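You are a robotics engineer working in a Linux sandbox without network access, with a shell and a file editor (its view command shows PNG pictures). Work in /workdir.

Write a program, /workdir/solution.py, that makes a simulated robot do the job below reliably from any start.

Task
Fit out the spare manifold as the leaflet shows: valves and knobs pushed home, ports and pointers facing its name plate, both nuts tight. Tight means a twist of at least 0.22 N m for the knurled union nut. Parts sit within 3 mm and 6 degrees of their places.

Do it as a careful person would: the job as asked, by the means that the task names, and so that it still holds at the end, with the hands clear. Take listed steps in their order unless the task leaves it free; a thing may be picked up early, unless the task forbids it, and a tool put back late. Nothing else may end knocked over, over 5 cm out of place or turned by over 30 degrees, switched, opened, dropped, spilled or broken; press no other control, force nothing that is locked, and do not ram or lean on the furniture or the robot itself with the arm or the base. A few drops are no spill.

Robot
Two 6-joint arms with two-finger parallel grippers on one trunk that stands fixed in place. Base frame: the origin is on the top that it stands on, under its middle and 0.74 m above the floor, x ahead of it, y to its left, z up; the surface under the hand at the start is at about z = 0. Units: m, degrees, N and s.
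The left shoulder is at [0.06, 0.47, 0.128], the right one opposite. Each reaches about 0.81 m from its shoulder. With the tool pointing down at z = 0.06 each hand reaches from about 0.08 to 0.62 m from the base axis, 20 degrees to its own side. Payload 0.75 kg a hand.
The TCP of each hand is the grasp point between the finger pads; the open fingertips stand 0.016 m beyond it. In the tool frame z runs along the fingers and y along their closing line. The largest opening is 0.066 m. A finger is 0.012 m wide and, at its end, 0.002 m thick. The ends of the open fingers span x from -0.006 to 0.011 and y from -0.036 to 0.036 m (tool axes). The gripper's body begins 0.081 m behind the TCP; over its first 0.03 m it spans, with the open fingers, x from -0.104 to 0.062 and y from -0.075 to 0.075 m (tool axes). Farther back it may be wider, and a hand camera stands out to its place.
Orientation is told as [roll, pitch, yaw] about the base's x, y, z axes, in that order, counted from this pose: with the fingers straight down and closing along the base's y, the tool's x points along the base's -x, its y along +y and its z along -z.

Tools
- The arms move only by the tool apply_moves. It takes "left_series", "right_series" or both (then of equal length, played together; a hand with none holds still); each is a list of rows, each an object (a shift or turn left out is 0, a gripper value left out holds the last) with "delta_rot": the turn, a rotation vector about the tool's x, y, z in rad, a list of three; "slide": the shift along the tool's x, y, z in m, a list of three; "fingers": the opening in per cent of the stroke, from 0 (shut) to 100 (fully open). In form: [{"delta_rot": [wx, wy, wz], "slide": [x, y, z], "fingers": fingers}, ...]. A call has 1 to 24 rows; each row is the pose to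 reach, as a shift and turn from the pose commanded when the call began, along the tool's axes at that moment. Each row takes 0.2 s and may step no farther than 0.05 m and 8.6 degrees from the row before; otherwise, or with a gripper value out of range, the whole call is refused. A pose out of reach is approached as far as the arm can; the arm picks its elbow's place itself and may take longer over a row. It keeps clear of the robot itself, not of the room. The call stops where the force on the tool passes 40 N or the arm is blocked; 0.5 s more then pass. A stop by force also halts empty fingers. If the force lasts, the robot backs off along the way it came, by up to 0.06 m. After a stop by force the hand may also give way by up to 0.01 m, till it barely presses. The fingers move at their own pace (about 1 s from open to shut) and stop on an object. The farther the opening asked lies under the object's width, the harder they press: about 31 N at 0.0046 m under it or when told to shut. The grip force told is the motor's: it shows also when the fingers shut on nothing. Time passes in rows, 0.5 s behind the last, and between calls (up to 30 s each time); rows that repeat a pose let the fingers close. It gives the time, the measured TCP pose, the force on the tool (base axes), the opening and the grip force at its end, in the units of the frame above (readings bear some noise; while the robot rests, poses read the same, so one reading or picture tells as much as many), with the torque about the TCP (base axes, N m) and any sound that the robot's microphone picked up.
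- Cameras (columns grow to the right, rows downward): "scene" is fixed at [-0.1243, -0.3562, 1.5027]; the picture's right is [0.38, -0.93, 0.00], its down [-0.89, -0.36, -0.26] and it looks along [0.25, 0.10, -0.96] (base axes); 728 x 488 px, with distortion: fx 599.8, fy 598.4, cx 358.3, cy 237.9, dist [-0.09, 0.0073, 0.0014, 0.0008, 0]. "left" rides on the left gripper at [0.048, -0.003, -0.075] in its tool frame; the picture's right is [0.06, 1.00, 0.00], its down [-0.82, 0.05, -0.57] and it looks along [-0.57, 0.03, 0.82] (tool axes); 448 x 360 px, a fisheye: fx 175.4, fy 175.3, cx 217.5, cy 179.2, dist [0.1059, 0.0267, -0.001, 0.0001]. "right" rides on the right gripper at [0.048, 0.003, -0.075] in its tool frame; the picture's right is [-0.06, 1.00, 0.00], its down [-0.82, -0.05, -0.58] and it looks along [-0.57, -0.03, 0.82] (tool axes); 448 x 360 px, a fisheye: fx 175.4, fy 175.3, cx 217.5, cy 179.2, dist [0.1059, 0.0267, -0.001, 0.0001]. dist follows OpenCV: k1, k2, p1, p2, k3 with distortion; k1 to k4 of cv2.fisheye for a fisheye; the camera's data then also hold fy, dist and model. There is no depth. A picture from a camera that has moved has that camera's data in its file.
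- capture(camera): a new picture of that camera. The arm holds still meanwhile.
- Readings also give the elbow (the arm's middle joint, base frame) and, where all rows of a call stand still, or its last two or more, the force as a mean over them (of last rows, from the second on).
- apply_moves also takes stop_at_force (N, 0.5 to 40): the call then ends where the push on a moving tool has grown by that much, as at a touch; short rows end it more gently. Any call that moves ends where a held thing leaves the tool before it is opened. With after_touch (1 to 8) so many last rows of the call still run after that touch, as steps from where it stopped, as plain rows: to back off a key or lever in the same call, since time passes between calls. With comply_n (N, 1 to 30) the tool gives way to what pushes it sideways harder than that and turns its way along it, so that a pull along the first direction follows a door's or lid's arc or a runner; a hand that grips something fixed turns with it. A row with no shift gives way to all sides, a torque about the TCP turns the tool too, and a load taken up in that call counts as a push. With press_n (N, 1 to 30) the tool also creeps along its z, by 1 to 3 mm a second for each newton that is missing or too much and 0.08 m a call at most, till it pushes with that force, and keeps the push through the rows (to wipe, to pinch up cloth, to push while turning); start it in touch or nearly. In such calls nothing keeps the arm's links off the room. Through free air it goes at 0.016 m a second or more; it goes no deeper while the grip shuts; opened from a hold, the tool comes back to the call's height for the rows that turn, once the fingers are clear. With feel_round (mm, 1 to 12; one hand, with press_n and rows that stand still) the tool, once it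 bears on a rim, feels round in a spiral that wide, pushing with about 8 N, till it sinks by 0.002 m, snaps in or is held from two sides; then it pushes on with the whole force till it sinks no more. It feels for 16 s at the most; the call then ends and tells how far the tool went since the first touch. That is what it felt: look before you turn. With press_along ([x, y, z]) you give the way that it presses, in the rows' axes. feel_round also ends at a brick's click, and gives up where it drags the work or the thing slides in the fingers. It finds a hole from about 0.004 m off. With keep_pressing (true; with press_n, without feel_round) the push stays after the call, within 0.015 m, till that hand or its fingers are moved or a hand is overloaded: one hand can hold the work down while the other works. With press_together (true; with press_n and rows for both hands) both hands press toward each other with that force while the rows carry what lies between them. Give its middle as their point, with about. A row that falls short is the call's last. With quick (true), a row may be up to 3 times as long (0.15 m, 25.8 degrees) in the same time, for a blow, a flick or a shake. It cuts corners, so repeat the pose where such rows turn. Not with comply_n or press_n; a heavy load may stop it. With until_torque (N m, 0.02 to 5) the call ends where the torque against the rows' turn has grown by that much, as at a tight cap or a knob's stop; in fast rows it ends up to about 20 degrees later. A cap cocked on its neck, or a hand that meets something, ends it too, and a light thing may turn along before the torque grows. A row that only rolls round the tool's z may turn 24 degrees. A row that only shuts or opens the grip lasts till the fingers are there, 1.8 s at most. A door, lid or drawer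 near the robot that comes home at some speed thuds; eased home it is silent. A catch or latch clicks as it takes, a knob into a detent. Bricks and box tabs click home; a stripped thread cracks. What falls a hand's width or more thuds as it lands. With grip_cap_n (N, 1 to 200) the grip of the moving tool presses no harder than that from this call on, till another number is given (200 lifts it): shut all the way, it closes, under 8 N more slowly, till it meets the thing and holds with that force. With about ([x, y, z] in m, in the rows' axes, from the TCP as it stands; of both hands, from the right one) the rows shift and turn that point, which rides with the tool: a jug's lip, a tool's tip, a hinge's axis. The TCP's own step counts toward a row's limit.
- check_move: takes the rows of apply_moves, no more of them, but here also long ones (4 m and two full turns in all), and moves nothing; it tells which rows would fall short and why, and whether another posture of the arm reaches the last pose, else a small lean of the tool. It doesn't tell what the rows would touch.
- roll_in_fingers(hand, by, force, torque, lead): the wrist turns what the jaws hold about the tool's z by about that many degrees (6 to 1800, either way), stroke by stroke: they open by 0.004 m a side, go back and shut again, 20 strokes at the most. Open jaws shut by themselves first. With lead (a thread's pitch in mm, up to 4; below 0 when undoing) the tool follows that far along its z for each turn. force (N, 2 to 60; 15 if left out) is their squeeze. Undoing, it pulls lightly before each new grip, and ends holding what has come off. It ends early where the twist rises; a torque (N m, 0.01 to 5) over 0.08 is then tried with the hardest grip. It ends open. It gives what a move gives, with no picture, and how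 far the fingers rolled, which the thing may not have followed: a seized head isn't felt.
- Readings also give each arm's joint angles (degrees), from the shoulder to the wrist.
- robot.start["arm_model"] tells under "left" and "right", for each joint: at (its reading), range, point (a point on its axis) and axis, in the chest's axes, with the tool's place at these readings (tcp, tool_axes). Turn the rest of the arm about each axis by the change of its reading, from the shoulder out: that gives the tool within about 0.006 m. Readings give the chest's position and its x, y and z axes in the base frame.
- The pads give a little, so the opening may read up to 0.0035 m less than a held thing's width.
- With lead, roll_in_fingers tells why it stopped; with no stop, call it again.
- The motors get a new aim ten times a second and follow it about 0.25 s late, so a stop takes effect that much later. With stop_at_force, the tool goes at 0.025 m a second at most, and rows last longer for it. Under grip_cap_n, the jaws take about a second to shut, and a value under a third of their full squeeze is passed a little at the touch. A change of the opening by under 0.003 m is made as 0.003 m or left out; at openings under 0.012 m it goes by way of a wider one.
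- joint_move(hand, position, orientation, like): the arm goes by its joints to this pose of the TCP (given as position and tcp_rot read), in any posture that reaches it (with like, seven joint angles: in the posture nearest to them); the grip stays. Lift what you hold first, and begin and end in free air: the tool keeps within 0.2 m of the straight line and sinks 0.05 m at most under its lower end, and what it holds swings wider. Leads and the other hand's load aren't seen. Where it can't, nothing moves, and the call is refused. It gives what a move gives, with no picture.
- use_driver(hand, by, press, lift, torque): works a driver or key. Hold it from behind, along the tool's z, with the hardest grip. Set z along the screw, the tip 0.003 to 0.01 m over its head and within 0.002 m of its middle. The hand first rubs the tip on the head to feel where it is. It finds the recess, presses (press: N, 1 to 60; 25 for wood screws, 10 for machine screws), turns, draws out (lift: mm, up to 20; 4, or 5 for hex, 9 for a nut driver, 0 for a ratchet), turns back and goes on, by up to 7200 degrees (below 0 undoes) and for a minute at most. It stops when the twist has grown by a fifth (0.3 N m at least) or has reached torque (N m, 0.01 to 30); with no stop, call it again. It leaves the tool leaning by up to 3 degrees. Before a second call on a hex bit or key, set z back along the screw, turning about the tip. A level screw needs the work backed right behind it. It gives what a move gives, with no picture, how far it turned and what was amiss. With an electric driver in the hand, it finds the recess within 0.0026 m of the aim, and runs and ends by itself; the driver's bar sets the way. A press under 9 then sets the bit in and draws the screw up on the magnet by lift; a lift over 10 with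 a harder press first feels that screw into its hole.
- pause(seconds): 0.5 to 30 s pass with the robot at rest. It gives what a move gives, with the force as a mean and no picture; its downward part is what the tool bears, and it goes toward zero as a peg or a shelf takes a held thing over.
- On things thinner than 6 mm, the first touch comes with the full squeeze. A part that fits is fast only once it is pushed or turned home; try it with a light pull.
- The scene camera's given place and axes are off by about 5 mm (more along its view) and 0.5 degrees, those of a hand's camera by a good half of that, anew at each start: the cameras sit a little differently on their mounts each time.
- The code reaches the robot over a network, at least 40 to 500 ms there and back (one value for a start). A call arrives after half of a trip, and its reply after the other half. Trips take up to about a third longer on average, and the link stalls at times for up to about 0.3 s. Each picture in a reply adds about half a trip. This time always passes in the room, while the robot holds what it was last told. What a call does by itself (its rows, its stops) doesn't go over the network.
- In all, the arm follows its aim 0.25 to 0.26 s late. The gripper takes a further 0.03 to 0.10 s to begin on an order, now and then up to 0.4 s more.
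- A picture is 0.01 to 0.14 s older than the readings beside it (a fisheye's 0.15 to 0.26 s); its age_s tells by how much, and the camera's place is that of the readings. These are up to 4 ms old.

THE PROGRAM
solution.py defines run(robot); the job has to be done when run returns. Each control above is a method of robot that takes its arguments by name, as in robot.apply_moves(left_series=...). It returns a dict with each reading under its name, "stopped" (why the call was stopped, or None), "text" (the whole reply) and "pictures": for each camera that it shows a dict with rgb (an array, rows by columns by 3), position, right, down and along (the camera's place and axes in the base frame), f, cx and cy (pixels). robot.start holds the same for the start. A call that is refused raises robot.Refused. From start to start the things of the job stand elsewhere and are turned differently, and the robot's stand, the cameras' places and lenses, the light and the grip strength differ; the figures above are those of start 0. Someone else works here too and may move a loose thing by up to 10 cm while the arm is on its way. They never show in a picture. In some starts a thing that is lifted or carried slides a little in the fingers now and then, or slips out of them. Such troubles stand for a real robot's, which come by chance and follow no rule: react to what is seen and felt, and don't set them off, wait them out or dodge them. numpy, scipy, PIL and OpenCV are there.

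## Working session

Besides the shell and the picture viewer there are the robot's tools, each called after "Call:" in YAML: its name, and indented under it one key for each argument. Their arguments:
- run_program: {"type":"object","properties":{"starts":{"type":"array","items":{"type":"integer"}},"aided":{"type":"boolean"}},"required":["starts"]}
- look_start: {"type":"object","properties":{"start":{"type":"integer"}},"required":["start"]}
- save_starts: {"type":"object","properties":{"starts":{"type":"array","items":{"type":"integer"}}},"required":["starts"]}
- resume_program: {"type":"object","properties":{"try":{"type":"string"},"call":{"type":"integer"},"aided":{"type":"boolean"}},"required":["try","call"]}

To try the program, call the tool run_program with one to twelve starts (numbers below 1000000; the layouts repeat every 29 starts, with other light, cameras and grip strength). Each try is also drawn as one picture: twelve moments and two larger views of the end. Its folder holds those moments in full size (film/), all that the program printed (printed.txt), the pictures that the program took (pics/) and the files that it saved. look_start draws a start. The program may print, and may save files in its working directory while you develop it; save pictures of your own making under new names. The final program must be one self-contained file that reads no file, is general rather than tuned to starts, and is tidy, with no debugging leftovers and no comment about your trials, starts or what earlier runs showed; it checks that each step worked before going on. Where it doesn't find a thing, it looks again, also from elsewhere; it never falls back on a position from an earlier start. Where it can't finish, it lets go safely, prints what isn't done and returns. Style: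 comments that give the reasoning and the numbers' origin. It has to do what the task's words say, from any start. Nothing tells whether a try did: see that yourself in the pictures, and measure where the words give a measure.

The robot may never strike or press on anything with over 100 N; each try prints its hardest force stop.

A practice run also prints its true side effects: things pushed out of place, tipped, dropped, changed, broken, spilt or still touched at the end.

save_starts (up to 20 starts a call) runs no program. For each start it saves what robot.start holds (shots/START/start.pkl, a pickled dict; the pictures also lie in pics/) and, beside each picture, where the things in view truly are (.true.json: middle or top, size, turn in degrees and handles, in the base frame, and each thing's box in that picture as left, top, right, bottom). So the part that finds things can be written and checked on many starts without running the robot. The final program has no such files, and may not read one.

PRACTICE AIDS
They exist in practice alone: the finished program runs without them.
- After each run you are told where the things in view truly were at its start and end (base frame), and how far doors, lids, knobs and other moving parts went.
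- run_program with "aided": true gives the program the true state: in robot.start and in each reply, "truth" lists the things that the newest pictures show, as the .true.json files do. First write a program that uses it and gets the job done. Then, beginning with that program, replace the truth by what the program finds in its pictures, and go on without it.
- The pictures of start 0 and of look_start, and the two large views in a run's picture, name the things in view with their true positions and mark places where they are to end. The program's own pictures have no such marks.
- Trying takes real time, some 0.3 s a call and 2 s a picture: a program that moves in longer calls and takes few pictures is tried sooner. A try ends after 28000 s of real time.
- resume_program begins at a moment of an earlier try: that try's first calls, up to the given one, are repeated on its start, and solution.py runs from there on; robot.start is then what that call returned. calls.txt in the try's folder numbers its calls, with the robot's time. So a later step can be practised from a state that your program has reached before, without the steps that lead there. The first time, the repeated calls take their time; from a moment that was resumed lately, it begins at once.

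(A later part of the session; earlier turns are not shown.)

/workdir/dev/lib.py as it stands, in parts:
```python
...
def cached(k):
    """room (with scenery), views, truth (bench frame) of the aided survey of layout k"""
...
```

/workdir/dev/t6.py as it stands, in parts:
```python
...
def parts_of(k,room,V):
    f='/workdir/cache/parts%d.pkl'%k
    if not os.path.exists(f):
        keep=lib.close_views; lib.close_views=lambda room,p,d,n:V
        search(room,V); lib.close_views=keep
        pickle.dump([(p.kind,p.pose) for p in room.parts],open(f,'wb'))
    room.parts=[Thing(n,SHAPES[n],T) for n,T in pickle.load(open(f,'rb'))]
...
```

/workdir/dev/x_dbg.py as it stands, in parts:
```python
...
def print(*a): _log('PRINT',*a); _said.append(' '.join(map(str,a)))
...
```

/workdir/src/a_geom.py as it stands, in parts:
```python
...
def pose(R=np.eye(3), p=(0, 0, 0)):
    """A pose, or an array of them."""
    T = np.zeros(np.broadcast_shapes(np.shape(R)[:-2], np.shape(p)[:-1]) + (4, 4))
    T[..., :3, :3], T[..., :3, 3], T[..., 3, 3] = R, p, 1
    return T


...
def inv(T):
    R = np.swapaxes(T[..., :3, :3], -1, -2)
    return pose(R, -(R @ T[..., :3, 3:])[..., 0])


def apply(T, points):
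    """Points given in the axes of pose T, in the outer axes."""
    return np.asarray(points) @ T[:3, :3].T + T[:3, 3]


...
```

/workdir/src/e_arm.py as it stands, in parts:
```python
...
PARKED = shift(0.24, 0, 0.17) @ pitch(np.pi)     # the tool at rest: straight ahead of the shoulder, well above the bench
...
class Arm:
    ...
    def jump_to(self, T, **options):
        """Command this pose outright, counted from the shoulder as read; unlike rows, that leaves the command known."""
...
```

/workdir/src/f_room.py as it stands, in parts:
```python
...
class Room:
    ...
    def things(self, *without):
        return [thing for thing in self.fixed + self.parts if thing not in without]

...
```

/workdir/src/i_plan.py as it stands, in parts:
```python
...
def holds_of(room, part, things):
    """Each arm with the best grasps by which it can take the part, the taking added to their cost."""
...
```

```bash
cd /workdir; cat src/j_hand.py
```

```text
# ---------------------------------------------------------------------------------------------
# Handling a part: taking it, seeing how it sits in the fingers, and setting it down.
# ---------------------------------------------------------------------------------------------

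HOVER = 14 * MM                                # a carried part stops this far above its first touch
# Where a part catches on a rim, it is tried again so far off (mm): along the line of sight, on which its place is least sure, and across.
OFFSETS = [(0, 0), (0, 0), (1.5, 0), (-1.5, 0), (0, 1.5), (0, -1.5), (3, 0), (-3, 0)]


def lose(room, part):
    """The part isn't where it was thought to be: look for it round there."""
    room.parts.remove(part)
    search_near(room, part.middle)
    raise Trouble(f'a {part.kind} was not where it had been seen')


def review(room, view, part):
    """Someone may have moved a part: see that those round this one are still there."""
    for other in room.parts[:]:
        if other is not part and other.middle[2] < 0.06 and norm(other.middle - part.middle) < 0.15:
            others = room.things(other)
            if visible(view, other, others) > 0.9 and sureness(refit([view], other, others, 3, 5)) < 0.45:
                lose(room, other)


def inspect(room, part, unlike=()):
    """Look at a loose part closely, and take over how it really lies."""
    view = room.look_at(part.middle, 0.17, unlike=unlike, slant=25 * DEG)
    if view is None:
        return []
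    views, others = [view, *unlike], room.things(part)
    seen = recognise(views, [], others, part)
    if sureness(seen) < 1 and not unlike:
        return inspect(room, part, views)
    if sureness(seen) < 0.7:
        lose(room, part)
    part.pose = seen.pose
    review(room, view, part)
    return views


def opening_for(arm, tool, width, things):
    """The widest opening round a part of that width that leaves the fingers as much room as a narrow one."""
    openings = width + np.linspace(WIDE, NARROW, 5)
    q = arm.solve(tool @ shift(z=-np.array([0.004, 0.015, 0.03])))
    spare = np.array([arm.room_at(q, opening, things).min() for opening in openings])
    return openings[np.argmax(spare >= min(spare[-1], 5 * MM) - 0.2 * MM)]


def close_in(arm, tool, back):
    """From so far back along its z, bring the tool to that pose; where something is in the way, back out."""
    arm.settle(tool @ shift(z=-back), 2.5 * MM, 2)
    arm.settle(tool, 1.5 * MM, 3, pace=8 * MM)
    if arm.miss(tool) > 3.5 * MM:
        arm.line(tool @ shift(z=-BACK))
        raise Trouble('the fingers met something')


def let_go(arm, opening):
    arm.grip(opening)
    arm.line(arm.tool @ shift(z=-BACK), pace=12 * MM, rest=1)


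def take(room, arm, part, grasp, views):
    """Grip the part and lift it. The last look, along the fingers, leaves little of the arm's errors between hand and part."""
    others = room.things(part)
    opening = opening_for(arm, part.pose @ grasp['pose'], grasp['width'], others)
    room.travel(arm, arm.solve(part.pose @ grasp['pose'] @ shift(z=-BACK)), opening, rest=1)
    view = room.look(arm)
    seen = refit([view], refit([view, *views], part, others, 2, 5), others, 1.5, 2)
    if sureness(seen) < 0.6:
        lose(room, part)
    part.pose, tool = seen.pose, seen.pose @ grasp['pose']
    if arm.room_at(arm.solve(tool), opening, others) < 0.5 * MM:      # keep the fingertips off what it lies on
        tool = tool @ shift(z=-1.5 * MM)
    part.failed.append(tool[:3, :3])           # till it has worked
    close_in(arm, tool, 0.032)
    arm.grip(0)
    if not -7 * MM < arm.width - grasp['width'] < 4 * MM:            # the pads give by up to 3.5 mm
        let_go(arm, max(opening, arm.width + NARROW))
        raise Trouble(f'the fingers did not close on the {part.kind} as planned')
    room.parts.remove(part)
    arm.load, arm.grasp, part.failed = part, grasp, []
    part.pose = inv(arm.tool) @ part.pose
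    arm.line(shift(z=LIFT) @ arm.tool, pace=10 * MM, rest=1)
    measure_load(room, arm)


def check_load(arm):
    if arm.width < arm.grasp['width'] / 2:
        kind, arm.load = arm.load.kind, None
        raise Trouble(f'a {kind} slipped out of the fingers')


def present_grasp(arm):
    return grasp_table(inv(arm.load.pose)[None], arm.grasp['width'], arm.grasp['band'])


def measure_load(room, arm):
    """See how the part sits in the fingers."""
    check_load(arm)
    view, load, things = room.look(arm), arm.load, room.things()
    # The pads centre the band and set the axis square to the closing line; it may slide and pivot between them.
    band = load.pose @ arm.grasp['band']
    middle, axis = band[:3, 3] * (1, 0, 1), unit(band[:3, 2] * (1, 0, 1))
    pads = arm.tool @ pose(np.c_[np.cross(EY, axis), EY, axis], middle)
    guess = load.at(arm.tool @ pose(swing(band[:3, 2], axis) @ band[:3, :3], middle) @ inv(arm.grasp['band']))
    between_pads = inv(guess.pose) @ pads
    if load.kind == 'valve':                   # the grip flattens its rubber by up to 5 mm; the pads give by 0.9 mm
        share = min((arm.width + 0.9 * MM) / arm.grasp['width'], 1)
        guess.shape = Squashed(load.shape, between_pads[:3, 3], between_pads[:3, 1], share)
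    # Only a knob's pointer shows its roll; a valve's port is mostly behind a finger.
    roll = 2 if load.kind == 'knob' else 0.2

    def fitted(start, mm, degrees):
        stiffness = known_to((mm, 0.3, mm), (1.5, degrees, roll * degrees), inv(between_pads))
        return rated([view], fit([view], start, stiffness, (10, 6, 3, 2), things, guess.pose), things)

    seen = fitted(guess, 2, 3)
    if sureness(seen) < 0.9:
        tries = sweep([view], guess, pads, spread_of((5, 0.3, 5), (1, 15, 8 * roll)), things)[:3]
        seen = max([seen] + [fitted(start, 6, 15) for start in tries], key=lambda part: part.quality * (1 + 0.15 * (part is seen)))
    if sureness(seen) > 0.8:
        load.pose = inv(arm.tool) @ seen.pose


def hover(room, arm, goals):
    """Bring the held part over the best of the goals and see it there; gives that goal.
    If it sits so deep in the fingers that they would touch first, it may be let go 3 mm higher."""
    things, chosen = room.things(), None
    for _ in range(4):
        exact, higher = (goals.rate(arm, present_grasp(arm), things, up)[:, 0] for up in (0, 3 * MM))
        costs = np.minimum(exact, higher + 4)
        if np.isinf(costs.min(initial=np.inf)):
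            break
        if chosen is not None and np.isfinite(costs[chosen]):
            return goals.poses[chosen]
        chosen = costs.argmin()
        room.travel(arm, arm.solve(shift(z=goals.entry + HOVER) @ goals.poses[chosen] @ inv(arm.load.pose)), rest=1)
        measure_load(room, arm)
    raise Trouble(f'the {arm.load.kind} sits in the fingers so that it cannot be set down there')


def sink(arm, tool, entry):
    """Lower the tool towards that pose in short steps; gives how far above it the tool ends. It presses
    with about 0.7 N for each mm that it is held up, and some 8 N take a part over a chamfer."""
    for height in np.append(np.arange(entry - 5 * MM, 2 * MM, -7 * MM), -0.5 * MM):
        if arm.line(shift(z=height) @ tool, pace=4 * MM) or arm.tool[2, 3] - tool[2, 3] > height + 8 * MM:
            break
    return arm.tool[2, 3] - tool[2, 3]


def put(room, arm, goals):
    """Set the held part down at the best of the goals and let go; on the bench any touch will do."""
    part = arm.load
    for along, across in OFFSETS:
        goal = hover(room, arm, goals)
        if goals.entry:
            arm.settle(shift(z=goals.entry + 5 * MM) @ goal @ inv(part.pose), 1.2 * MM, 3, rest=1)
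            measure_load(room, arm)
        sight = yaw(heading((goal - arm.tool @ arm.mount)[:3, 3]))
        tool = shift(*apply(sight, (along * MM, across * MM, 0))) @ goal @ inv(part.pose)
        arm.settle(shift(z=goals.entry + 4 * MM) @ tool, 1.5 * MM, 2)
        if (short := sink(arm, tool, goals.entry)) < goals.play:
            break
        arm.line(shift(z=goals.entry + HOVER) @ tool, pace=8 * MM)
    else:
        raise Trouble(f'the {part.kind} did not go down into its place')
    check_load(arm)
    opening = opening_for(arm, tool, arm.grasp['width'], room.things())
    arm.load, part.pose = None, shift(z=short) @ goal
    room.parts.append(part)
    let_go(arm, opening)
```

```bash
cd /workdir; cat src/k_job.py src/l_run.py; cat dev/x_dbg.py dev/x_only.py dev/build.py
```

```text
# ---------------------------------------------------------------------------------------------
# The job: the leaflet's steps, each checked before the next.
# ---------------------------------------------------------------------------------------------

# Heights of a part's origin over the bench in mm: at its first touch; where it has gone in far enough (a valve
# or knob may bind before it is down); where it is let go; where it then rests; and when it is fast.
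HEIGHTS = {'ring': (96, 97.8, 94.5, 92, 92), 'nipple': (98, 97.3, 94, 94, 94), 'plug': (98, 97.3, 94, 94, 94),
           'nut': (134, 90.3, 87, 87, 80.7), 'valve': (88.3, 82, 73.5, 74.1, 65.8), 'knob': (164.6, 159, 151.5, 152.2, 143.9)}
TOPS = {'valve': VALVE_LENGTH * MM, 'knob': 17.7 * MM}
PITCH, STROKE = 2 * MM, 300 * DEG              # the nuts' thread; how far the wrist turns in one grip
ELBOW_ROOM = Thing('room', Shape().bulk((-85, -230, 0), (85, 230, 50)), np.eye(4))     # no part is cleared away to here
TIGHT = 0.36                                   # N m: the 0.22 asked, and up to 0.14 that the wrist's friction adds to the reading


class Seat:
    """A place on the manifold, and how far the work there has got."""

    def __init__(self, kind, y, name, under=None):
        self.kind, self.y, self.name, self.under = kind, y * MM, name, under
        self.entry, self.enough, self.release, self.loose, self.home = np.array(HEIGHTS[kind]) * MM
        self.part, self.pushed, self.done, self.tries = None, False, False, 0

    def pose_at(self, z, turned=0.0):
        """Ports and pointers face the name plate, at -x."""
        return shift(0, self.y, z) @ yaw(np.pi + turned)

    def turned(self):
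        return 0.0 if is_round(self.kind) else wrap(heading(self.part.pose[:3, 0]) - np.pi)

    def goals(self, things):
        """The part may be set on at any turn from which it can be turned home past its neighbours."""
        poses, costs, free = self.pose_at(self.release, TURNS), np.zeros(len(TURNS)), slice(None)
        if not is_round(self.kind):
            beside = [thing for thing in things if thing.kind == self.kind and abs(thing.pose[1, 3] - self.y) > 0.02]
            touch = TURNS[gaps(placed(poses, SHAPES[self.kind].skin[:, :3]), beside).min(1) < 3 * MM]
            free = (TURNS > touch[touch < 0].max(initial=-9)) & (TURNS < touch[touch > 0].min(initial=9))
            costs = 0.1 * abs(TURNS) + 0.5 * (TURNS != 0)
        return Goals(poses[free], costs[free], self.entry - self.release, self.enough - self.release)


def make_seats():
    """In the leaflet's order; left and right as seen from the name plate's side."""
    rings = [Seat('ring', PORT_Y, 'left centring ring'), Seat('ring', -PORT_Y, 'right centring ring')]
    ends = [Seat('nipple', PORT_Y, 'hose nipple', rings[0]), Seat('plug', -PORT_Y, 'blanking plug', rings[1])]
    nuts = [Seat('nut', PORT_Y, 'left union nut', ends[0]), Seat('nut', -PORT_Y, 'right union nut', ends[1])]
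    valves = [Seat('valve', y, f'valve {n + 1}') for n, y in enumerate(SPIGOT_YS)]
    knobs = [Seat('knob', y, f'knob {n + 1}', valves[n]) for n, y in enumerate(SPIGOT_YS)]
    return rings + ends + nuts + valves + knobs


def examine(room, seat, height):
    """See from two sides that the seat's part stands on its axis, at that height or its last one; gives its true height."""
    part, others = seat.part, room.things(seat.part)
    guesses = [part.at(seat.pose_at(z, seat.turned())) for z in (height, part.pose[2, 3])]
    views = [room.look(room.working)]
    for _ in range(2):
        view = room.look_at(part.middle, 0.15, unlike=views, slant=50 * DEG)
        views += [view] if view else []
        seen = max((refit(views, guess, others, (2, 2, 4), (3, 3, 10), (10, 6, 3, 2)) for guess in guesses), key=sureness)
        if sureness(seen) < 0.9:
            seen = max([seen, *shaken(views, seen, others)], key=lambda fitted: fitted.quality * (1 + 0.15 * (fitted is seen)))
        beside, tilt = norm(seen.pose[:2, 3] - (0, seat.y)), angle_between(seen.pose[:3, 2], EZ)
        highest = seat.loose + 2.5 * MM if is_round(seat.kind) else seat.enough + 1.5 * MM
        if beside < 2.5 * MM and tilt < 7 * DEG and seat.home - 3 * MM < seen.pose[2, 3] < highest and sureness(seen) > 0.6:
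            part.pose = seat.pose_at(seen.pose[2, 3], heading(seen.pose[:3, 0]) - np.pi)
            return seen.pose[2, 3]
    seat.part, seat.pushed, seat.done = None, False, False
    if sureness(seen) < 0.6:
        lose(room, part)
    part.pose = seen.pose
    raise Trouble(f'the {seat.name} does not sit right')


def move(room, part, planner):
    """Look at a loose part, take it and set it down as the planner says; gives the goals that it went to."""
    views = inspect(room, part)
    things = room.things(part)
    plan = planner(holds_of(room, part, things), things)
    if np.isinf(plan.cost):
        raise Trouble(f'no hand can take the {part.kind} and set it down')
    take(room, plan.arm, part, plan.grasp, views)
    put(room, plan.arm, plan.goals)
    return plan.goals


def bring(room, seat, loose):
    """Take the handiest of the loose parts to the seat, or a stage nearer to it."""
    def cost(part):
        things = room.things(part)
        holds = holds_of(room, part, things)
        # Parts are taken from the seat's own side first, which leaves the others to the seats still to come.
        return min(direct_plan(room, holds, goals, things).cost, taking_cost(holds) + 8) - 3 * np.sign(seat.y) * part.middle[1] + part.troubles

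    goals = seat.goals(room.things())
    part = min(loose, key=cost) if len(loose) > 1 else loose[0]
    part.troubles += 1
    if move(room, part, lambda holds, things: plan_for(room, seat.kind, holds, goals, things)) is goals:
        seat.part = part
        examine(room, seat, seat.loose)
        seat.done = seat.loose == seat.home
    part.troubles -= 1


def from_above(room, seat, height, opening, turns, sides=(0, 180, 15, -15, 165, -165), aside=0.0):
    """Bring a hand over the seat, on one of these sides of the part, so that it can follow the part through these turns.
    Gives the arm and the tool's pose with its fingertips at that height and its z on the seat's axis, or aside of it."""
    grasps = grasp_table(yaw(np.array(sides) * DEG) @ pitch(np.pi) @ shift(-aside, 0, -TIP_Z * MM), opening - NARROW)
    poses, things = seat.pose_at(height, np.array(turns)), room.things(seat.part)
    costs = np.array([hold_costs(arm, poses, grasps, things).max(0) + 0.2 * (arm is not room.working) for arm in room.arms])
    if np.isinf(costs.min()):
        raise Trouble(f'no hand reaches the {seat.name} from above')
    which, side = np.unravel_index((costs + 0.02 * np.arange(len(sides))).argmin(), costs.shape)
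    arm, tool = room.arms[which], poses[0] @ grasps['pose'][side]
    room.travel(arm, arm.solve(tool @ shift(z=-BACK)), opening, rest=1)
    room.look(arm)
    return arm, tool


def turn_home(room, seat):
    """Turn a valve or knob by its top till it faces the name plate."""
    height, opening = seat.part.pose[2, 3], BANDS[seat.kind][0][1] * MM + WIDE
    arm, tool = from_above(room, seat, height + TOPS[seat.kind] - 14 * MM, opening, np.linspace(seat.turned(), 0, 19))
    close_in(arm, tool, 0.022)
    arm.grip(0)
    arm.line(arm.tool @ yaw(seat.turned()), rest=1, until_torque=0.3)
    let_go(arm, opening)
    seat.part.pose = seat.pose_at(height)
    examine(room, seat, height)


def push_home(room, seat):
    """Push with the fingertips, since a grip slides at about the force that is needed. On a valve they stand on either side of its bore."""
    top = seat.part.pose[2, 3] + TOPS[seat.kind]
    arm, tool = from_above(room, seat, top, 0.02 if seat.kind == 'valve' else 0.0, [0.0], aside=PAD_X * MM)
    arm.settle(tool @ shift(z=-5 * MM), 1.2 * MM, 3)
    arm.line(tool)
    for force in (12, 18, 24, 30):
        stopped = arm.send([arm.aim] * 9, press_n=force)
        snapped = 'snap' in str(room.link.readings.get('heard'))
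        if stopped or snapped:
            break
    # The command has crept up to 45 mm below the tool, by an amount that isn't told.
    arm.send([arm.aim @ shift(z=-back) for back in np.arange(1, 7) * 0.016])
    height = examine(room, seat, seat.home)
    seat.pushed = height < seat.home + (4 if snapped else 2) * MM
    if not seat.pushed:
        raise Trouble(f'the {seat.name} did not go home')


def run_down(arm, tool, turn):
    """One stroke of the wrist with the nut in the grip; tells whether it met a rising twist."""
    for angle in np.linspace(0, STROKE, 5)[1:]:
        goal = tool @ yaw(angle) @ shift(z=PITCH * angle / (2 * np.pi))
        if arm.line(goal, turn=turn, until_torque=0.2) or arm.reading('ft_torque')[2] > 0.3:
            return True
    return False


def tighten(arm, tool):
    """A seated nut's twist rises by 0.04 N m a degree, so it is turned in small steps; gives the largest twist."""
    twists = []
    for angle in np.arange(3, 28, 3) * DEG:
        stopped = arm.line(tool @ yaw(angle), rest=1)
        twists.append(arm.reading('ft_torque')[2])
        if stopped or twists[-1] > TIGHT + 0.08:
            break
    return max(twists)


def screw_down(room, seat):
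    """Turn the nut with the wrist, stroke by stroke, till it is tight."""
    opening = BANDS['nut'][0][1] * MM + 12 * MM
    arm, tool = from_above(room, seat, seat.loose + 5 * MM, opening, [0.0], TURNS / DEG)
    tool = tool @ yaw(-STROKE / 2 - arm.solve(tool)[5])
    if arm.room_at(arm.solve(tool @ yaw(np.linspace(0, STROKE, 21))), opening, room.things(seat.part)).min() < MM:
        raise Trouble(f'the hand has no room to turn the {seat.name}')
    room.travel(arm, arm.solve(tool @ shift(z=-BACK)), rest=1)
    room.look(arm)
    close_in(arm, tool, 0.028)
    seated, twist = False, 0.0
    for stroke in range(9):
        arm.grip(0)
        if seated:
            seated, twist = False, tighten(arm, tool)
        else:
            # It seats after about three turns. The stop comes 0.25 s late, so from then on the wrist goes slowly.
            seated = run_down(arm, tool, (7.5 if stroke < 2 else 4) * DEG)
        if twist > TIGHT:
            break
        arm.grip(opening)
        arm.swing_to(arm.solve(tool))
        arm.settle(tool, 1.2 * MM, 3)
    let_go(arm, opening)
    height = examine(room, seat, seat.home)
    seat.done = twist > TIGHT and height < seat.home + 3 * MM
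    if not seat.done:
        raise Trouble(f'the {seat.name} is not tight: {twist:.2f} N m')


def fasten(room, seat):
    """The next step for a part that stands at its seat."""
    if seat.kind == 'nut':
        screw_down(room, seat)
    elif abs(seat.turned()) > (4.5 if seat.pushed else 3) * DEG:
        turn_home(room, seat)
    elif not seat.pushed:
        push_home(room, seat)
    else:
        seat.done = True


def put_aside(room, arm, seat):
    """After a trouble, put down what the hand still holds, so that it can be taken anew."""
    measure_load(room, arm)
    holds, things = [(arm, present_grasp(arm))], room.things()
    plan = staging_plan(room, arm.load.kind, holds, seat.goals(things), things)
    if np.isinf(plan.cost):
        raise Trouble(f'there is no place to put the {arm.load.kind} down')
    put(room, arm, plan.goals)


def in_the_way(room, loose, fitted):
    """A loose part that the hands could hardly take once the fitted ones stand on the manifold, or None."""
    for part in loose:
        if norm(np.maximum(abs(part.middle[:2]) - (0, PORT_Y), 0)) < 0.13 and not part.looked_after:
            part.looked_after = True
            now, later = (taking_cost(holds_of(room, part, room.things(part) + more)) for more in ([], fitted))
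            if later > max(5, now + 1.5):
                return part
    return None


def work(room, seats):
    """Always do the first step that is still open, from what is known now; each seat gets a limited number of tries."""
    fitted = [Thing(seat.kind, SHAPES[seat.kind], seat.pose_at(seat.home)) for seat in seats]
    searches = 0
    while seat := next((s for s in seats if not s.done and s.tries < 16 and (s.under is None or s.under.done)), None):
        seat.tries += 1
        loose = [part for part in room.parts if not any(part is s.part for s in seats)]
        holding = [arm for arm in room.arms if arm.load]
        searches *= bool(missing(room))
        try:
            if holding:
                put_aside(room, holding[0], seat)
            elif missing(room) and searches < 3:
                searches += 1
                search_again(room, searches - 1)
            elif seat.part:
                fasten(room, seat)
            elif part := in_the_way(room, loose, fitted):
                move(room, part, lambda holds, things: direct_plan(room, holds, free_places(room, part.kind, things + [ELBOW_ROOM]), things))
            elif mine := [part for part in loose if part.kind == seat.kind]:
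                bring(room, seat, mine)
        except (Trouble, room.link.robot.Refused) as trouble:
            print(f'{seat.name}: {trouble}')
def run(robot):
    room, seats = Room(robot), make_seats()
    try:
        views = survey(room)
        find_scenery(room, views)
        search(room, views)
        del views
        work(room, seats)
        room.park(room.working)
    except (Trouble, robot.Refused) as trouble:
        print(f'Stopped: {trouble}')
    left = [seat.name for seat in seats if not seat.done]
    print(f'Not done: {", ".join(left)}' if left else 'The manifold is fitted out.')
import pickle, time, resource, os, builtins, traceback
np.set_printoptions(precision=1, suppress=True, linewidth=200)
_NAMES={'centring ring':'ring','hose nipple':'nipple','blanking plug':'plug','manifold y valve':'valve','cream stem knob':'knob','knurled union nut':'nut'}
class _D: troubles=7; until=2300; n=0; t=0; f=None; truth=[]; y=None; room=None; depth=0; view=None; write=True; lines=[]
def _log(*a):
    s='%d %.0fs '%(_D.n,_D.t)+' '*_D.depth+' '.join(str(x) for x in a); _D.lines.append(s)
    if _D.f: _D.f.write(s+'\n'); _D.f.flush()
class Logged:
    def __init__(s, r):
        s.r = r; s.start = r.start; s.Refused = r.Refused; s.f = open('log.pkl', 'wb') if _D.write else None; s.dump(('start', {}, r.start))
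    def dump(s,x):
        if s.f: pickle.dump(x, s.f); s.f.flush()
        r=x[2]; _D.t=r.get('t',_D.t); T=r.get('truth')
        if T:
            _D.truth=T if isinstance(T,list) else T.get('things',[])
            for t in _D.truth:
                if _D.y is None and t['name']=='new cartridge': _D.y=t['centre'][1]-.42
                if _D.y is None and t['name']=='red clamp bar': _D.y=t['centre'][1]-.57
        if r.get('stopped'): _log('STOPPED',r['stopped'])
        if r.get('heard'): _log('HEARD',r['heard'])
    def __getattr__(s, n):
        def f(**k):
            if len(_said)>=_D.troubles or _D.t>_D.until: raise SystemError('capped')
            r = getattr(s.r, n)(**k); _D.n += 1; s.dump((n, k, r)); return r
        return f
def _true(p):
    c=[t for t in _D.truth if _NAMES.get(t['name'])==p.kind]
    if not c or _D.y is None: return ''
    t=min(c,key=lambda t:norm(np.array(t['centre'])-(.28,_D.y,0)-p.middle)); e=(p.middle-np.array(t['centre'])+(.28,_D.y,0))*1e3
    if p.kind in('valve','knob') and t.get('tilt',0)<20 and p.pose[2,2]>.9:
        h=(t['yaw']-90)*DEG; e[:2]-=p.shape.bounds[0][0]*1e3*(p.pose[:2,0]-(np.cos(h),np.sin(h)))
        return 'axerr%s tt%.0f dh%.0f'%(e,t.get('tilt',0),wrap(heading(p.pose[:3,0])-h)/DEG)
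    return 'err%s tt%.0f ty%.0f'%(e,t.get('tilt',0),t.get('yaw',0))
def _p(p): return '%s%s tilt%.0f hd%.0f'%(p.kind,p.middle*1e3,angle_between(p.pose[:3,2],EZ)/DEG,heading(p.pose[:3,0])/DEG)+(' s%.2f(e%.2f)'%(sureness(p),p.share) if hasattr(p,'quality') and hasattr(p,'share') else '')+' '+_true(p)
def _shot(name,view,p):
    if not _D.write or not hasattr(view,'rgb'): return
    os.makedirs('v',exist_ok=True); u=view.project(p.skin); c=(u.min(0)+u.max(0))/2; h=max(30,np.ptp(u,axis=0).max()*.75); s=240/(2*h)
    M=np.array([[s,0,120-s*c[0]],[0,s,120-s*c[1]]]); im=cv2.warpAffine((255*(view.rgb[...,::-1]/255.)**.7).astype(np.uint8),M,(240,240),flags=cv2.INTER_CUBIC)
    for x in Edges(view,p,gap=3/s*2).uv: cv2.circle(im,tuple(int(v*16) for v in M@np.r_[x,1]),14,(0,255,0),-1,cv2.LINE_AA,4)
    cv2.imwrite('v/%04d_%s.png'%(_D.n,name),im)
def _wrap(name,before=None,after=None,indent=0):
    f=globals()[name]
    def g(*a,**k):
        if before: before(*a,**k)
        _D.depth+=indent
        try: r=f(*a,**k)
        finally: _D.depth-=indent
        if after: after(r,*a,**k)
        return r
    globals()[name]=g
def _keep(r,views,part,*a,**k): _D.last=(views,r)
_wrap('rated',after=_keep)
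def _rec(r,views,g,others,*a):
    if _D.t>_D.t0:
        _log('recognise',_p(r)); v=sharpest(views,r,others)
        if v: _shot('rec',v[0],r)
_D.t0=1e9
_wrap('recognise',after=_rec)
def _found(r,room,*a):
    _D.t0=_D.t; _log('search done; missing',missing(room),'cpu %.0f'%time.process_time())
    if not a[1:] and _D.t<200:
        for p in room.parts: _log('  ',_p(p))
_wrap('search',after=_found)
_wrap('lose',lambda room,p:_log('LOSE',_p(p)))
_wrap('bring',lambda room,seat,l:_log('== bring',seat.name),indent=1)
_wrap('fasten',lambda room,seat:_log('== fasten',seat.name,'turned %.1f'%(seat.turned()/DEG),seat.pushed),indent=1)
_wrap('put_aside',lambda *a:_log('== put aside'),indent=1)
_wrap('search_again',lambda *a:_log('== search again'),indent=1)
def _take(room,arm,part,g,views):
    G=inv(g['band'])@g['pose']; _log('take',arm.name,_p(part),'band',g['band'][:3,3]*1e3,'lean %.0f cost %.1f'%(angle_between(-G[:3,2],EZ)/DEG,g['cost']),'toolz',(part.pose@g['pose'])[:3,2])
_wrap('take',_take,indent=1)
def _close(arm,tool,back):
    if back>.03: _log('last look',_p(_D.last[1])); _shot('take',_D.last[0][0],_D.last[1])
_wrap('close_in',_close,lambda r,arm,tool,back:_log('closed in',step_between(tool,arm.tool)/spread_of(1,1),'q',arm.q/DEG))
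_ML=measure_load
def measure_load(room,arm):
    before=arm.load.pose; L=room.look; got=[]
    room.look=lambda a:got.append(L(a)) or got[-1]
    try: _ML(room,arm)
    finally: del room.look
    p=arm.load.at(arm.tool@arm.load.pose); p.shape=_D.last[1].shape; p=rated(got,fit(got,p,known_to(.01,.01),(2,),room.things()),room.things()); b=inv(arm.grasp['pose']); _shot('held',got[0],p)
    d=lambda A:np.r_[(arm.load.pose@arm.grasp['band']-A@arm.grasp['band'])[:3,3]*1e3,rotvec(arm.load.pose[:3,:3]@A[:3,:3].T)/DEG]
    _log('held w%.1f'%(arm.width*1e3),'vs plan',d(b),'vs last',d(before),_p(p))
_wrap('put',lambda room,arm,goals:_log('put',len(goals.poses)) if goals.entry else _log('STAGE'),indent=1)
_wrap('sink',lambda arm,tool,e:_log('sink from',(arm.tool-tool)[:3,3]*1e3,'q',arm.q/DEG),lambda r,arm,tool,e:_log('sunk',(arm.tool-tool)[:3,3]*1e3,'F',arm.reading('contact_force'),'w%.1f'%(arm.width*1e3)))
_EX=examine
def examine(room,seat,height):
    try: z=_EX(room,seat,height)
    finally:
        V,p=_D.last
        _log('examine',seat.name,'z%.1f'%(p.pose[2,3]*1e3),'xy',(p.pose[:2,3]-(0,seat.y))*1e3,_p(p),len(V))
        for i,v in enumerate(V[:2]): _shot('exam%d'%i,v,p)
    return z
_wrap('from_above',after=lambda r,room,seat,*a,**k:_log('above',r[0].name,'q',r[0].q/DEG))
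_wrap('run_down',after=lambda r,arm,tool,turn:_log('stroke',r,'Tz %.2f'%arm.reading('ft_torque')[2],step_between(tool,arm.tool)/spread_of(1,1),'w%.1f'%(arm.width*1e3)))
_wrap('tighten',after=lambda r,arm,tool:_log('tighten %.2f'%r,step_between(tool,arm.tool)/spread_of(1,1)))
_SEND=Arm.send
def _send(s,aims,width=None,**o):
    r=_SEND(s,aims,width,**o)
    if 'press_n' in o: _log('press',o['press_n'],s.tool[:3,3]*1e3,'F',s.reading('contact_force'),'w%.1f'%(s.width*1e3))
    return r
Arm.send=_send
_JT=Arm.jump_to
def _jt(s,T,**o):
    a=s.tool; t=_D.t; _JT(s,T,**o)
    if o: _log('anchor moved',(s.tool-a)[:3,3]*1e3,'in %.1f s'%(_D.t-t))
Arm.jump_to=_jt
_said=[]
def print(*a): _log('PRINT',*a); _said.append(' '.join(map(str,a)))
_run=run
def run(robot):
    if _D.write: _D.f=open('dbg.txt','w')
    try: _run(Logged(robot))
    except Exception: _log(traceback.format_exc()); builtins.print(traceback.format_exc()[-300:])
    builtins.print('%d troubles; %s; t %.0f cpu %.0f s, %d MB' % (len(_said)-1,''.join(_said[-1:])[:150],_D.t,time.process_time(), resource.getrusage(resource.RUSAGE_SELF).ru_maxrss // 1024))
_MS=make_seats
def make_seats():
    S=_MS()
    for s in S: s.done=s.kind not in('valve','knob')
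    return S
"""build.py [extra files]: concatenates src/*.py (+ extras) into solution.py"""
import sys,glob
parts=[open(f).read().strip('\n') for f in sorted(glob.glob('/workdir/src/*.py'))+sys.argv[1:]]
open('/workdir/solution.py','w').write('\n\n\n'.join(parts)+'\n')
```

```bash
cd /workdir; cat /tmp/bash_jobs.1000/e7d94f3080c2/rc; cat /tmp/bash_jobs.1000/e7d94f3080c2/stdout | cut -c1-220 | tail -40; cat /tmp/bash_jobs.1000/e7d94f3080c2/stderr; cut -c1-200 /tmp/o1 /tmp/o2 | tail -40; cat dev/t6.py
```

```text
0 moves 17 t 846 calls 421 cpu 70   riL(-5,204|h0 l15 c0.6)>0.8 STAGE(101,97,2.9) knR(-108,21|h7 l105 c1.8)>0.1 STAGE(142,-101,3.5) knR(228,158|h-12 l120 c2.0)>0.3 STAGE(155,-146,3.7)
2 moves 15 t 780 calls 394 cpu 53   knR(75,-29|h-12 l90 c2.2)>0.0 STAGE(130,-56,3.7)
4 moves 15 t 832 calls 418 cpu 42   knR(85,-5|h-12 l90 c2.1)>0.0 STAGE(-111,-245,3.5)
6 moves 29 t 723 calls 357 cpu 49 LEFT ['valve 4', 'knob 4'] !!valve 4: no hand can take the valve and set it down !!valve 4: no hand can take the valve and set it down !!valve 4: no hand can take the
8 moves 15 t 797 calls 393 cpu 47   knL(270,292|h7 l90 c1.3)>0.4 STAGE(-198,88,3.6)
10 moves 15 t 791 calls 392 cpu 43   knL(76,97|h-12 l90 c2.4)>0.2 STAGE(144,89,3.6)
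12 moves 16 t 808 calls 403 cpu 59   knL(178,179|h7 l75 c1.3)>0.1 STAGE(-198,199,3.6) knL(57,372|h7 l90 c0.8)>0.4 STAGE(-98,14,3.8)
14 moves 15 t 798 calls 388 cpu 47   knR(50,62|h-12 l105 c2.3)>0.3 STAGE(-92,-259,3.5)
16 moves 16 t 829 calls 412 cpu 49   knL(318,275|h-12 l120 c2.1)>0.1 STAGE(165,-67,3.5) knR(-97,53|h-12 l120 c2.2)>0.2 STAGE(-147,-227,3.5)
18 moves 15 t 834 calls 406 cpu 43   knL(103,115|h7 l90 c1.6)>0.0 STAGE(-143,112,3.8)
1 moves 18 t 888 calls 438 cpu 59   vaL(-53,-43|h14 l90 c0.8)>0.0 STAGE(-123,41,0.0) knL(-75,79|h7 l105 c1.4)>0.0 STAGE(-153,128,0.0) knL(-89,335|h7 l90 c1.4)>0.0 STAGE(-142,-41,3.9) knL(-52,221|h-12 
3 moves 17 t 815 calls 414 cpu 82   riL(122,406|h0 l0 c0.3)>0.3 STAGE(-151,152,2.9) knL(-57,307|h7 l90 c0.6)>0.2 STAGE(-178,252,3.8) knL(26,311|h7 l75 c1.9)>0.0 STAGE(-122,93,4.0)
5 moves 16 t 815 calls 406 cpu 58   knL(205,294|h7 l90 c1.3)>0.1 STAGE(-121,83,3.5) knR(69,20|h-12 l105 c2.2)>0.1 STAGE(154,-29,3.8)
7 moves 15 t 860 calls 403 cpu 62   nuL(328,265|h15 l30 c2.0)>0.2 STAGE(-108,-124,2.0) vaR(-168,-26|h58 l81 c4.7)>1.1
9 moves 16 t 848 calls 417 cpu 50   knL(208,308|h-12 l135 c2.1)>0.3 STAGE(-114,236,4.4) knL(-200,84|h-12 l90 c2.8)>0.6 STAGE(105,123,3.9)
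11 moves 16 t 813 calls 398 cpu 42   knR(-80,-6|h7 l90 c2.0)>0.0 STAGE(179,-266,0.0) knR(-81,-7|h7 l90 c1.3)>0.0 STAGE(-161,-69,0.0)
13 moves 15 t 843 calls 408 cpu 47   knL(-183,193|h7 l90 c0.6)>0.3 STAGE(-137,18,3.5)
15 moves 32 t 749 calls 370 cpu 45 LEFT ['valve 4', 'knob 4'] !!valve 4: no hand can take the valve and set it down !!valve 4: no hand can take the valve and set it down !!valve 4: no hand can take th
17 moves 16 t 818 calls 409 cpu 57   vaR(-4,-222|h14 l120 c1.8)>0.2 STAGE(-200,-15,4.1) knL(81,128|h-12 l105 c1.9)>0.1 STAGE(117,81,3.5)
19 moves 14 t 803 calls 399 cpu 38   
21 moves 14 t 827 calls 409 cpu 32   
"""kinematic dry run of the job on cached layouts, vision stubbed"""
import lib
from lib import *
def parts_of(k,room,V):
    f='/workdir/cache/parts%d.pkl'%k
    if not os.path.exists(f):
        keep=lib.close_views; lib.close_views=lambda room,p,d,n:V
        search(room,V); lib.close_views=keep
        pickle.dump([(p.kind,p.pose) for p in room.parts],open(f,'wb'))
    room.parts=[Thing(n,SHAPES[n],T) for n,T in pickle.load(open(f,'rb'))]
def dry(k):
    room,V,tr=cached(k); parts_of(k,room,V); rob=room.link.robot; out=[]
    if missing(room):
        for t in tr:
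            if NAMES.get(t['name'])=='nipple' and 'nipple' in missing(room): room.parts.append(Thing('nipple',SHAPES['nipple'],shift(*t['at'][:2],.004)))
    lib.friction=lambda q:(np.zeros(6),np.zeros(6))
    for a in room.arms: a.jump_to(PARKED)
    class FV:
        def __init__(s,arm): s.eye=(arm.tool@arm.mount)[:3,3]
    room.look=lambda arm:FV(arm)
    def refit_(views,part,*a,**k): p=part.at(part.pose); p.quality=1; return p
    lib.refit=refit_; lib.recognise=lambda v,g,o,e:refit_(v,e); lib.review=lambda *a:None; lib.sharpest=lambda v,*a:v
    lib.measure_load=lambda room,arm:None
    def take_(room,arm,part,grasp,views):
        rob.w=float(grasp['width']); G=grasp['pose']; lean=angle_between(-G[:3,2],EZ)/DEG
        out.append('%s%s(%.0f,%.0f|h%.0f l%.0f c%.1f)'%(part.kind[:2],arm.name[0].upper(),*part.middle[:2]*1e3,grasp['band'][2,3]*1e3,lean,grasp['cost'])); TAKE(room,arm,part,grasp,views)
    def put_(room,arm,goals):
        g=present_grasp(arm); c=(goals.rate(arm,g,room.things())[:,0]); i=c.argmin(); p=arm.load; PUT(room,arm,goals)
        out[-1]+='>%.1f'%(c[i]-goals.costs[i])+('' if p.pose[2,3]>.06 else ' STAGE(%.0f,%.0f,%.1f)'%(*p.middle[:2]*1e3,goals.costs[i])); return p
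    lib.take=take_; lib.put=put_
    am=Kin.apply_moves
    def moves(**o):
        r=am(rob,**o); rob.state['heard']='snap' if 'press_n' in o else None
        for h in('left','right'):
            if rob.state[h+'_width']==0: rob.state[h+'_width']=rob.w
            rob.state[h+'_ft_torque']=[0,0,.5]
        return r
    rob.apply_moves=moves
    seats=make_seats(); t=time.process_time(); lib.print=lambda s:out.append('!!'+s)
    work(room,seats)
    return out,[s.name for s in seats if not s.done],rob,time.process_time()-t
TAKE,PUT=lib.take,lib.put
if __name__=='__main__':
    for k in map(int,sys.argv[2:]):
        saved=dict(lib.__dict__); out,left,rob,t=dry(k); lib.__dict__.update(saved)
        import re
        hard=[o for o in out if '!!' in o or 'STAGE' in o or max(float(x) for x in re.findall(r'(?:c|>)(\d+\.\d)',o))>4]
        print(k,'moves',len(out),'t %.0f calls %d cpu %.0f'%(rob.t,rob.calls,t),'LEFT' if left else '',left or '',' '.join(out if sys.argv[1]=='all' else hard[:12]),flush=True)cat: /tmp/bash_jobs.1000/e7d94f3080c2/rc: No such file or directory
```

View /workdir/start0/pics/000_scene.png

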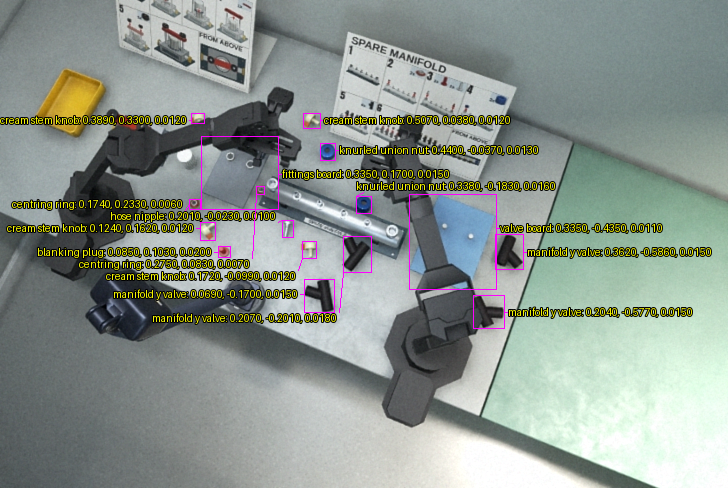

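```bash
cd /workdir/dev; export OMP_NUM_THREADS=1; cat lib.py | head -120; cat > t20.py <<'E'
import lib
from lib import *
from t6 import parts_of
for k in map(int,sys.argv[1:]):
    room,V,tr=cached(k); parts_of(k,room,V)
    for a in room.arms: a.jump_to(PARKED)
    for p in room.parts:
        H=holds_of(room,p,room.things(p)); c=[g['cost'].min(initial=np.inf) for a,g in H]
        if min(c)>3.5: print(k,p.kind,'base',apply(inv(room.arms[0].base),p.middle)*1e3,'axis',p.pose[:3,2],np.round(c,1),[len(g) for a,g in H])
E
python t20.py 6 15 0 7
```

```text
import sys,pickle,glob,json,time,os
sys.path.insert(0,'/workdir/dev')
for _f in sorted(glob.glob('/workdir/src/*.py')): exec(compile(open(_f).read(),_f,'exec'))
np.set_printoptions(precision=2,suppress=True,linewidth=200)
SU=spread_of(1,1)
def load_log(path):
    out=[]
    with open(path+'/log.pkl','rb') as f:
        while True:
            try: out.append(pickle.load(f))
            except EOFError: return out
def overlay(view,items,s=3,box=None,gamma=0.7,flip=False):
    im=(255*(view.rgb[...,::-1]/255.)**gamma).astype(np.uint8); im=cv2.resize(im,None,fx=s,fy=s,interpolation=cv2.INTER_CUBIC)
    for uv,col in items:
        for u in uv: cv2.circle(im,(int(round(((u[0]+.5)*s-.5)*16)),int(round(((u[1]+.5)*s-.5)*16))),12,col,-1,cv2.LINE_AA,4)
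    if box is not None: im=im[int(max(0,box[1])*s):int(box[3]*s),int(max(0,box[0])*s):int(box[2]*s)]
    return im[::-1,::-1].copy() if flip else im
def tile(ims,cols,size,path='/tmp/a.png',names=None):
    out=[]
    for i,im in enumerate(ims):
        o=np.zeros((size[1],size[0],3),np.uint8)
        if im.size:
            f=min(size[0]/im.shape[1],size[1]/im.shape[0]); im=cv2.resize(im,None,fx=f,fy=f,interpolation=cv2.INTER_AREA if f<1 else cv2.INTER_CUBIC)[:size[1],:size[0]]; o[:im.shape[0],:im.shape[1]]=im
        if names: cv2.putText(o,str(names[i]),(3,14),0,.45,(0,0,255),1,cv2.LINE_AA)
        out.append(o)
    while len(out)%cols: out.append(np.zeros_like(out[0]))
    cv2.imwrite(path,np.vstack([np.hstack(out[i:i+cols]) for i in range(0,len(out),cols)]))
class End(BaseException): pass
class Replay:
    """Plays a log back, whatever the program asks: moves return the readings before the next capture."""
    class Refused(Exception): pass
    def __init__(s,path): s.L=load_log(path); s.start=s.L[0][2]; s.i=1
    def __getattr__(s,n):
        def f(**k):
            if s.i>=len(s.L): raise End()
            m,kk,r=s.L[s.i][:3]
            if m!=n: raise End('diverged at %d: %s vs %s'%(s.i,n,m))
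            s.i+=1; return r
        return f
class Kin:
    """A robot without physics or pictures, for trying the motion planning."""
    class Refused(Exception): pass
    def __init__(s,start):
        s.start=start; s.state=dict(start); s.t=0; s.calls=0; s.aim={}
    def _set(s,h,T):
        s.aim[h]=T; R=T[:3,:3]@about(1,np.pi); s.state=dict(s.state)
        s.state[h+'_position']=T[:3,3]; s.state[h+'_tcp_rot']=np.array([np.arctan2(R[2,1],R[2,2]),-np.arcsin(R[2,0]),np.arctan2(R[1,0],R[0,0])])/DEG
        s.state['stopped']=None; s.state['t']=s.t; return s.state
    def joint_move(s,hand,position,orientation,like=None): s.t+=3; a,b,c=np.array(orientation)*DEG; return s._set(hand,pose(about(2,c)@about(1,b)@about(0,a)@about(1,np.pi),position))
    def pause(s,seconds): s.t+=seconds; return s.state
    def capture(s,camera): return {'pictures':{camera:s.start['pictures'][camera]}}
    def apply_moves(s,left_series=None,right_series=None,**o):
        h='left' if left_series else 'right'; rows=left_series or right_series; s.t+=.2*len(rows)+.7; s.calls+=1; last=np.eye(4)
        for r in rows:
            T=nudged(np.eye(4),np.r_[r['slide'],r['delta_rot']]); d=step_between(last,T); last=T
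            assert norm(d[:3])<=.05 and (norm(d[3:])<=8.6*DEG or norm(d[3:5])<1e-4 and abs(d[5])<24*DEG),d
            if 'fingers' in r: s.state[h+'_width']=r['fingers']*FULL_OPENING/100
        return s._set(h,s.aim[h]@last)
NAMES={'centring ring':'ring','hose nipple':'nipple','blanking plug':'plug','manifold y valve':'valve','cream stem knob':'knob','knurled union nut':'nut'}
def truth_of(L,first=False):
    """all things that the log's replies named: {(name,centre): entry}"""
    out={}
    for n,k,r in (l[:3] for l in L):
        T=r.get('truth') or []
        for t in (T if isinstance(T,list) else T.get('things',[])): out[(t['name'],tuple(t['centre']))]=t
    return list(out.values())
def man_y(L):
    for t in truth_of(L):
        if t['name']=='new cartridge': return t['centre'][1]-.42
        if t['name']=='red clamp bar': return t['centre'][1]-.57
def survey_of(path):
    r=Replay(path); room=Room(r); views=survey(room); return room,views,r.L
def layout_path(k): return glob.glob('/workdir/runs/01[567]_start%d'%k)[0]
def cached(k):
    """room (with scenery), views, truth (bench frame) of the aided survey of layout k"""
    f='/workdir/cache/%d.pkl'%k
    if not os.path.exists(f):
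        room,V,L=survey_of(layout_path(k)); find_scenery(room,V); sc=room.fixed[4:]; assert len(sc)==6; tr=truth_of(L); y=man_y(L)
        for t in tr: t['at']=np.array(t['centre'])-(.28,y,0)
        arms=[(a.base,a.errors,a.sightings,a.mount,0) for a in room.arms]
        vs=[({'rgb':v.rgb,'f':v.focal[0],'fy':v.focal[1],'cx':v.centre[0],'cy':v.centre[1],'dist':v.dist,'model':'fisheye' if v.fisheye else 'x','right':v.pose[:3,0],'down':v.pose[:3,1],'along':v.pose[:3,2],'position':v.pose[:3,3]},v.clear,[(a.shape.cones,a.shape.marks,a.pose) for a in v.arms]) for v in V]
        os.makedirs('/workdir/cache',exist_ok=True); pickle.dump((L[0][2],arms,vs,[(s.pose,s.share) for s in sc],tr),open(f,'wb'))
    start,arms,vs,sc,tr=pickle.load(open(f,'rb')); room=Room(Kin(start)); V=[]
    for a,s in zip(room.arms,arms): a.base,a.errors,a.sightings,a.mount,_=s; a.jump_to(PARKED)
    for p,c,A in vs:
        v=View(p); v.clear=c; V.append(v)
        for cones,marks,T in A: s=Shape(40); s.cones=cones; s.marks=marks; v.arms.append(Thing('arm',s,T))
    room.fixed=[MANIFOLD,Thing('mast', Shape(20).lathe([(50, 0), (50, 45), (36, 70), (36, 900)]), room.arms[0].base)]+[a.foot() for a in room.arms]
    for (t,_),(T,sh) in zip(make_scenery(),sc): t=t.at(T); t.share=sh; room.fixed.append(t)
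    return room,V,tr
def plan_view(room,extra=(),s=1000):
    im=np.full((int(.9*s),int(1.5*s),3),255,np.uint8)
    px=lambda P:np.c_[(.75-P[:,1])*s,(.5-P[:,0])*s].astype(int)
    for t in room.things()+list(extra):
        col={'valve':(0,0,0),'nut':(255,0,0),'knob':(0,160,200),'ring':(0,0,255),'plug':(0,0,160),'nipple':(0,160,0)}.get(t.kind,(150,150,150))
        for u in px(apply(t.pose,t.shape.marks[:,:3])): cv2.circle(im,tuple(map(int,u)),1,col,-1)
    for a in room.arms: cv2.circle(im,tuple(map(int,px(a.shoulder[None,:3,3])[0])),int(.6*s),(200,200,255),1)
    return im
6 valve base [ 103.49 -327.86   13.97] axis [-0.57  0.82 -0.02] [inf inf] [0, 0]
15 valve base [  38.1  -334.64   13.71] axis [-0.99  0.16 -0.02] [inf inf] [0, 0]
```

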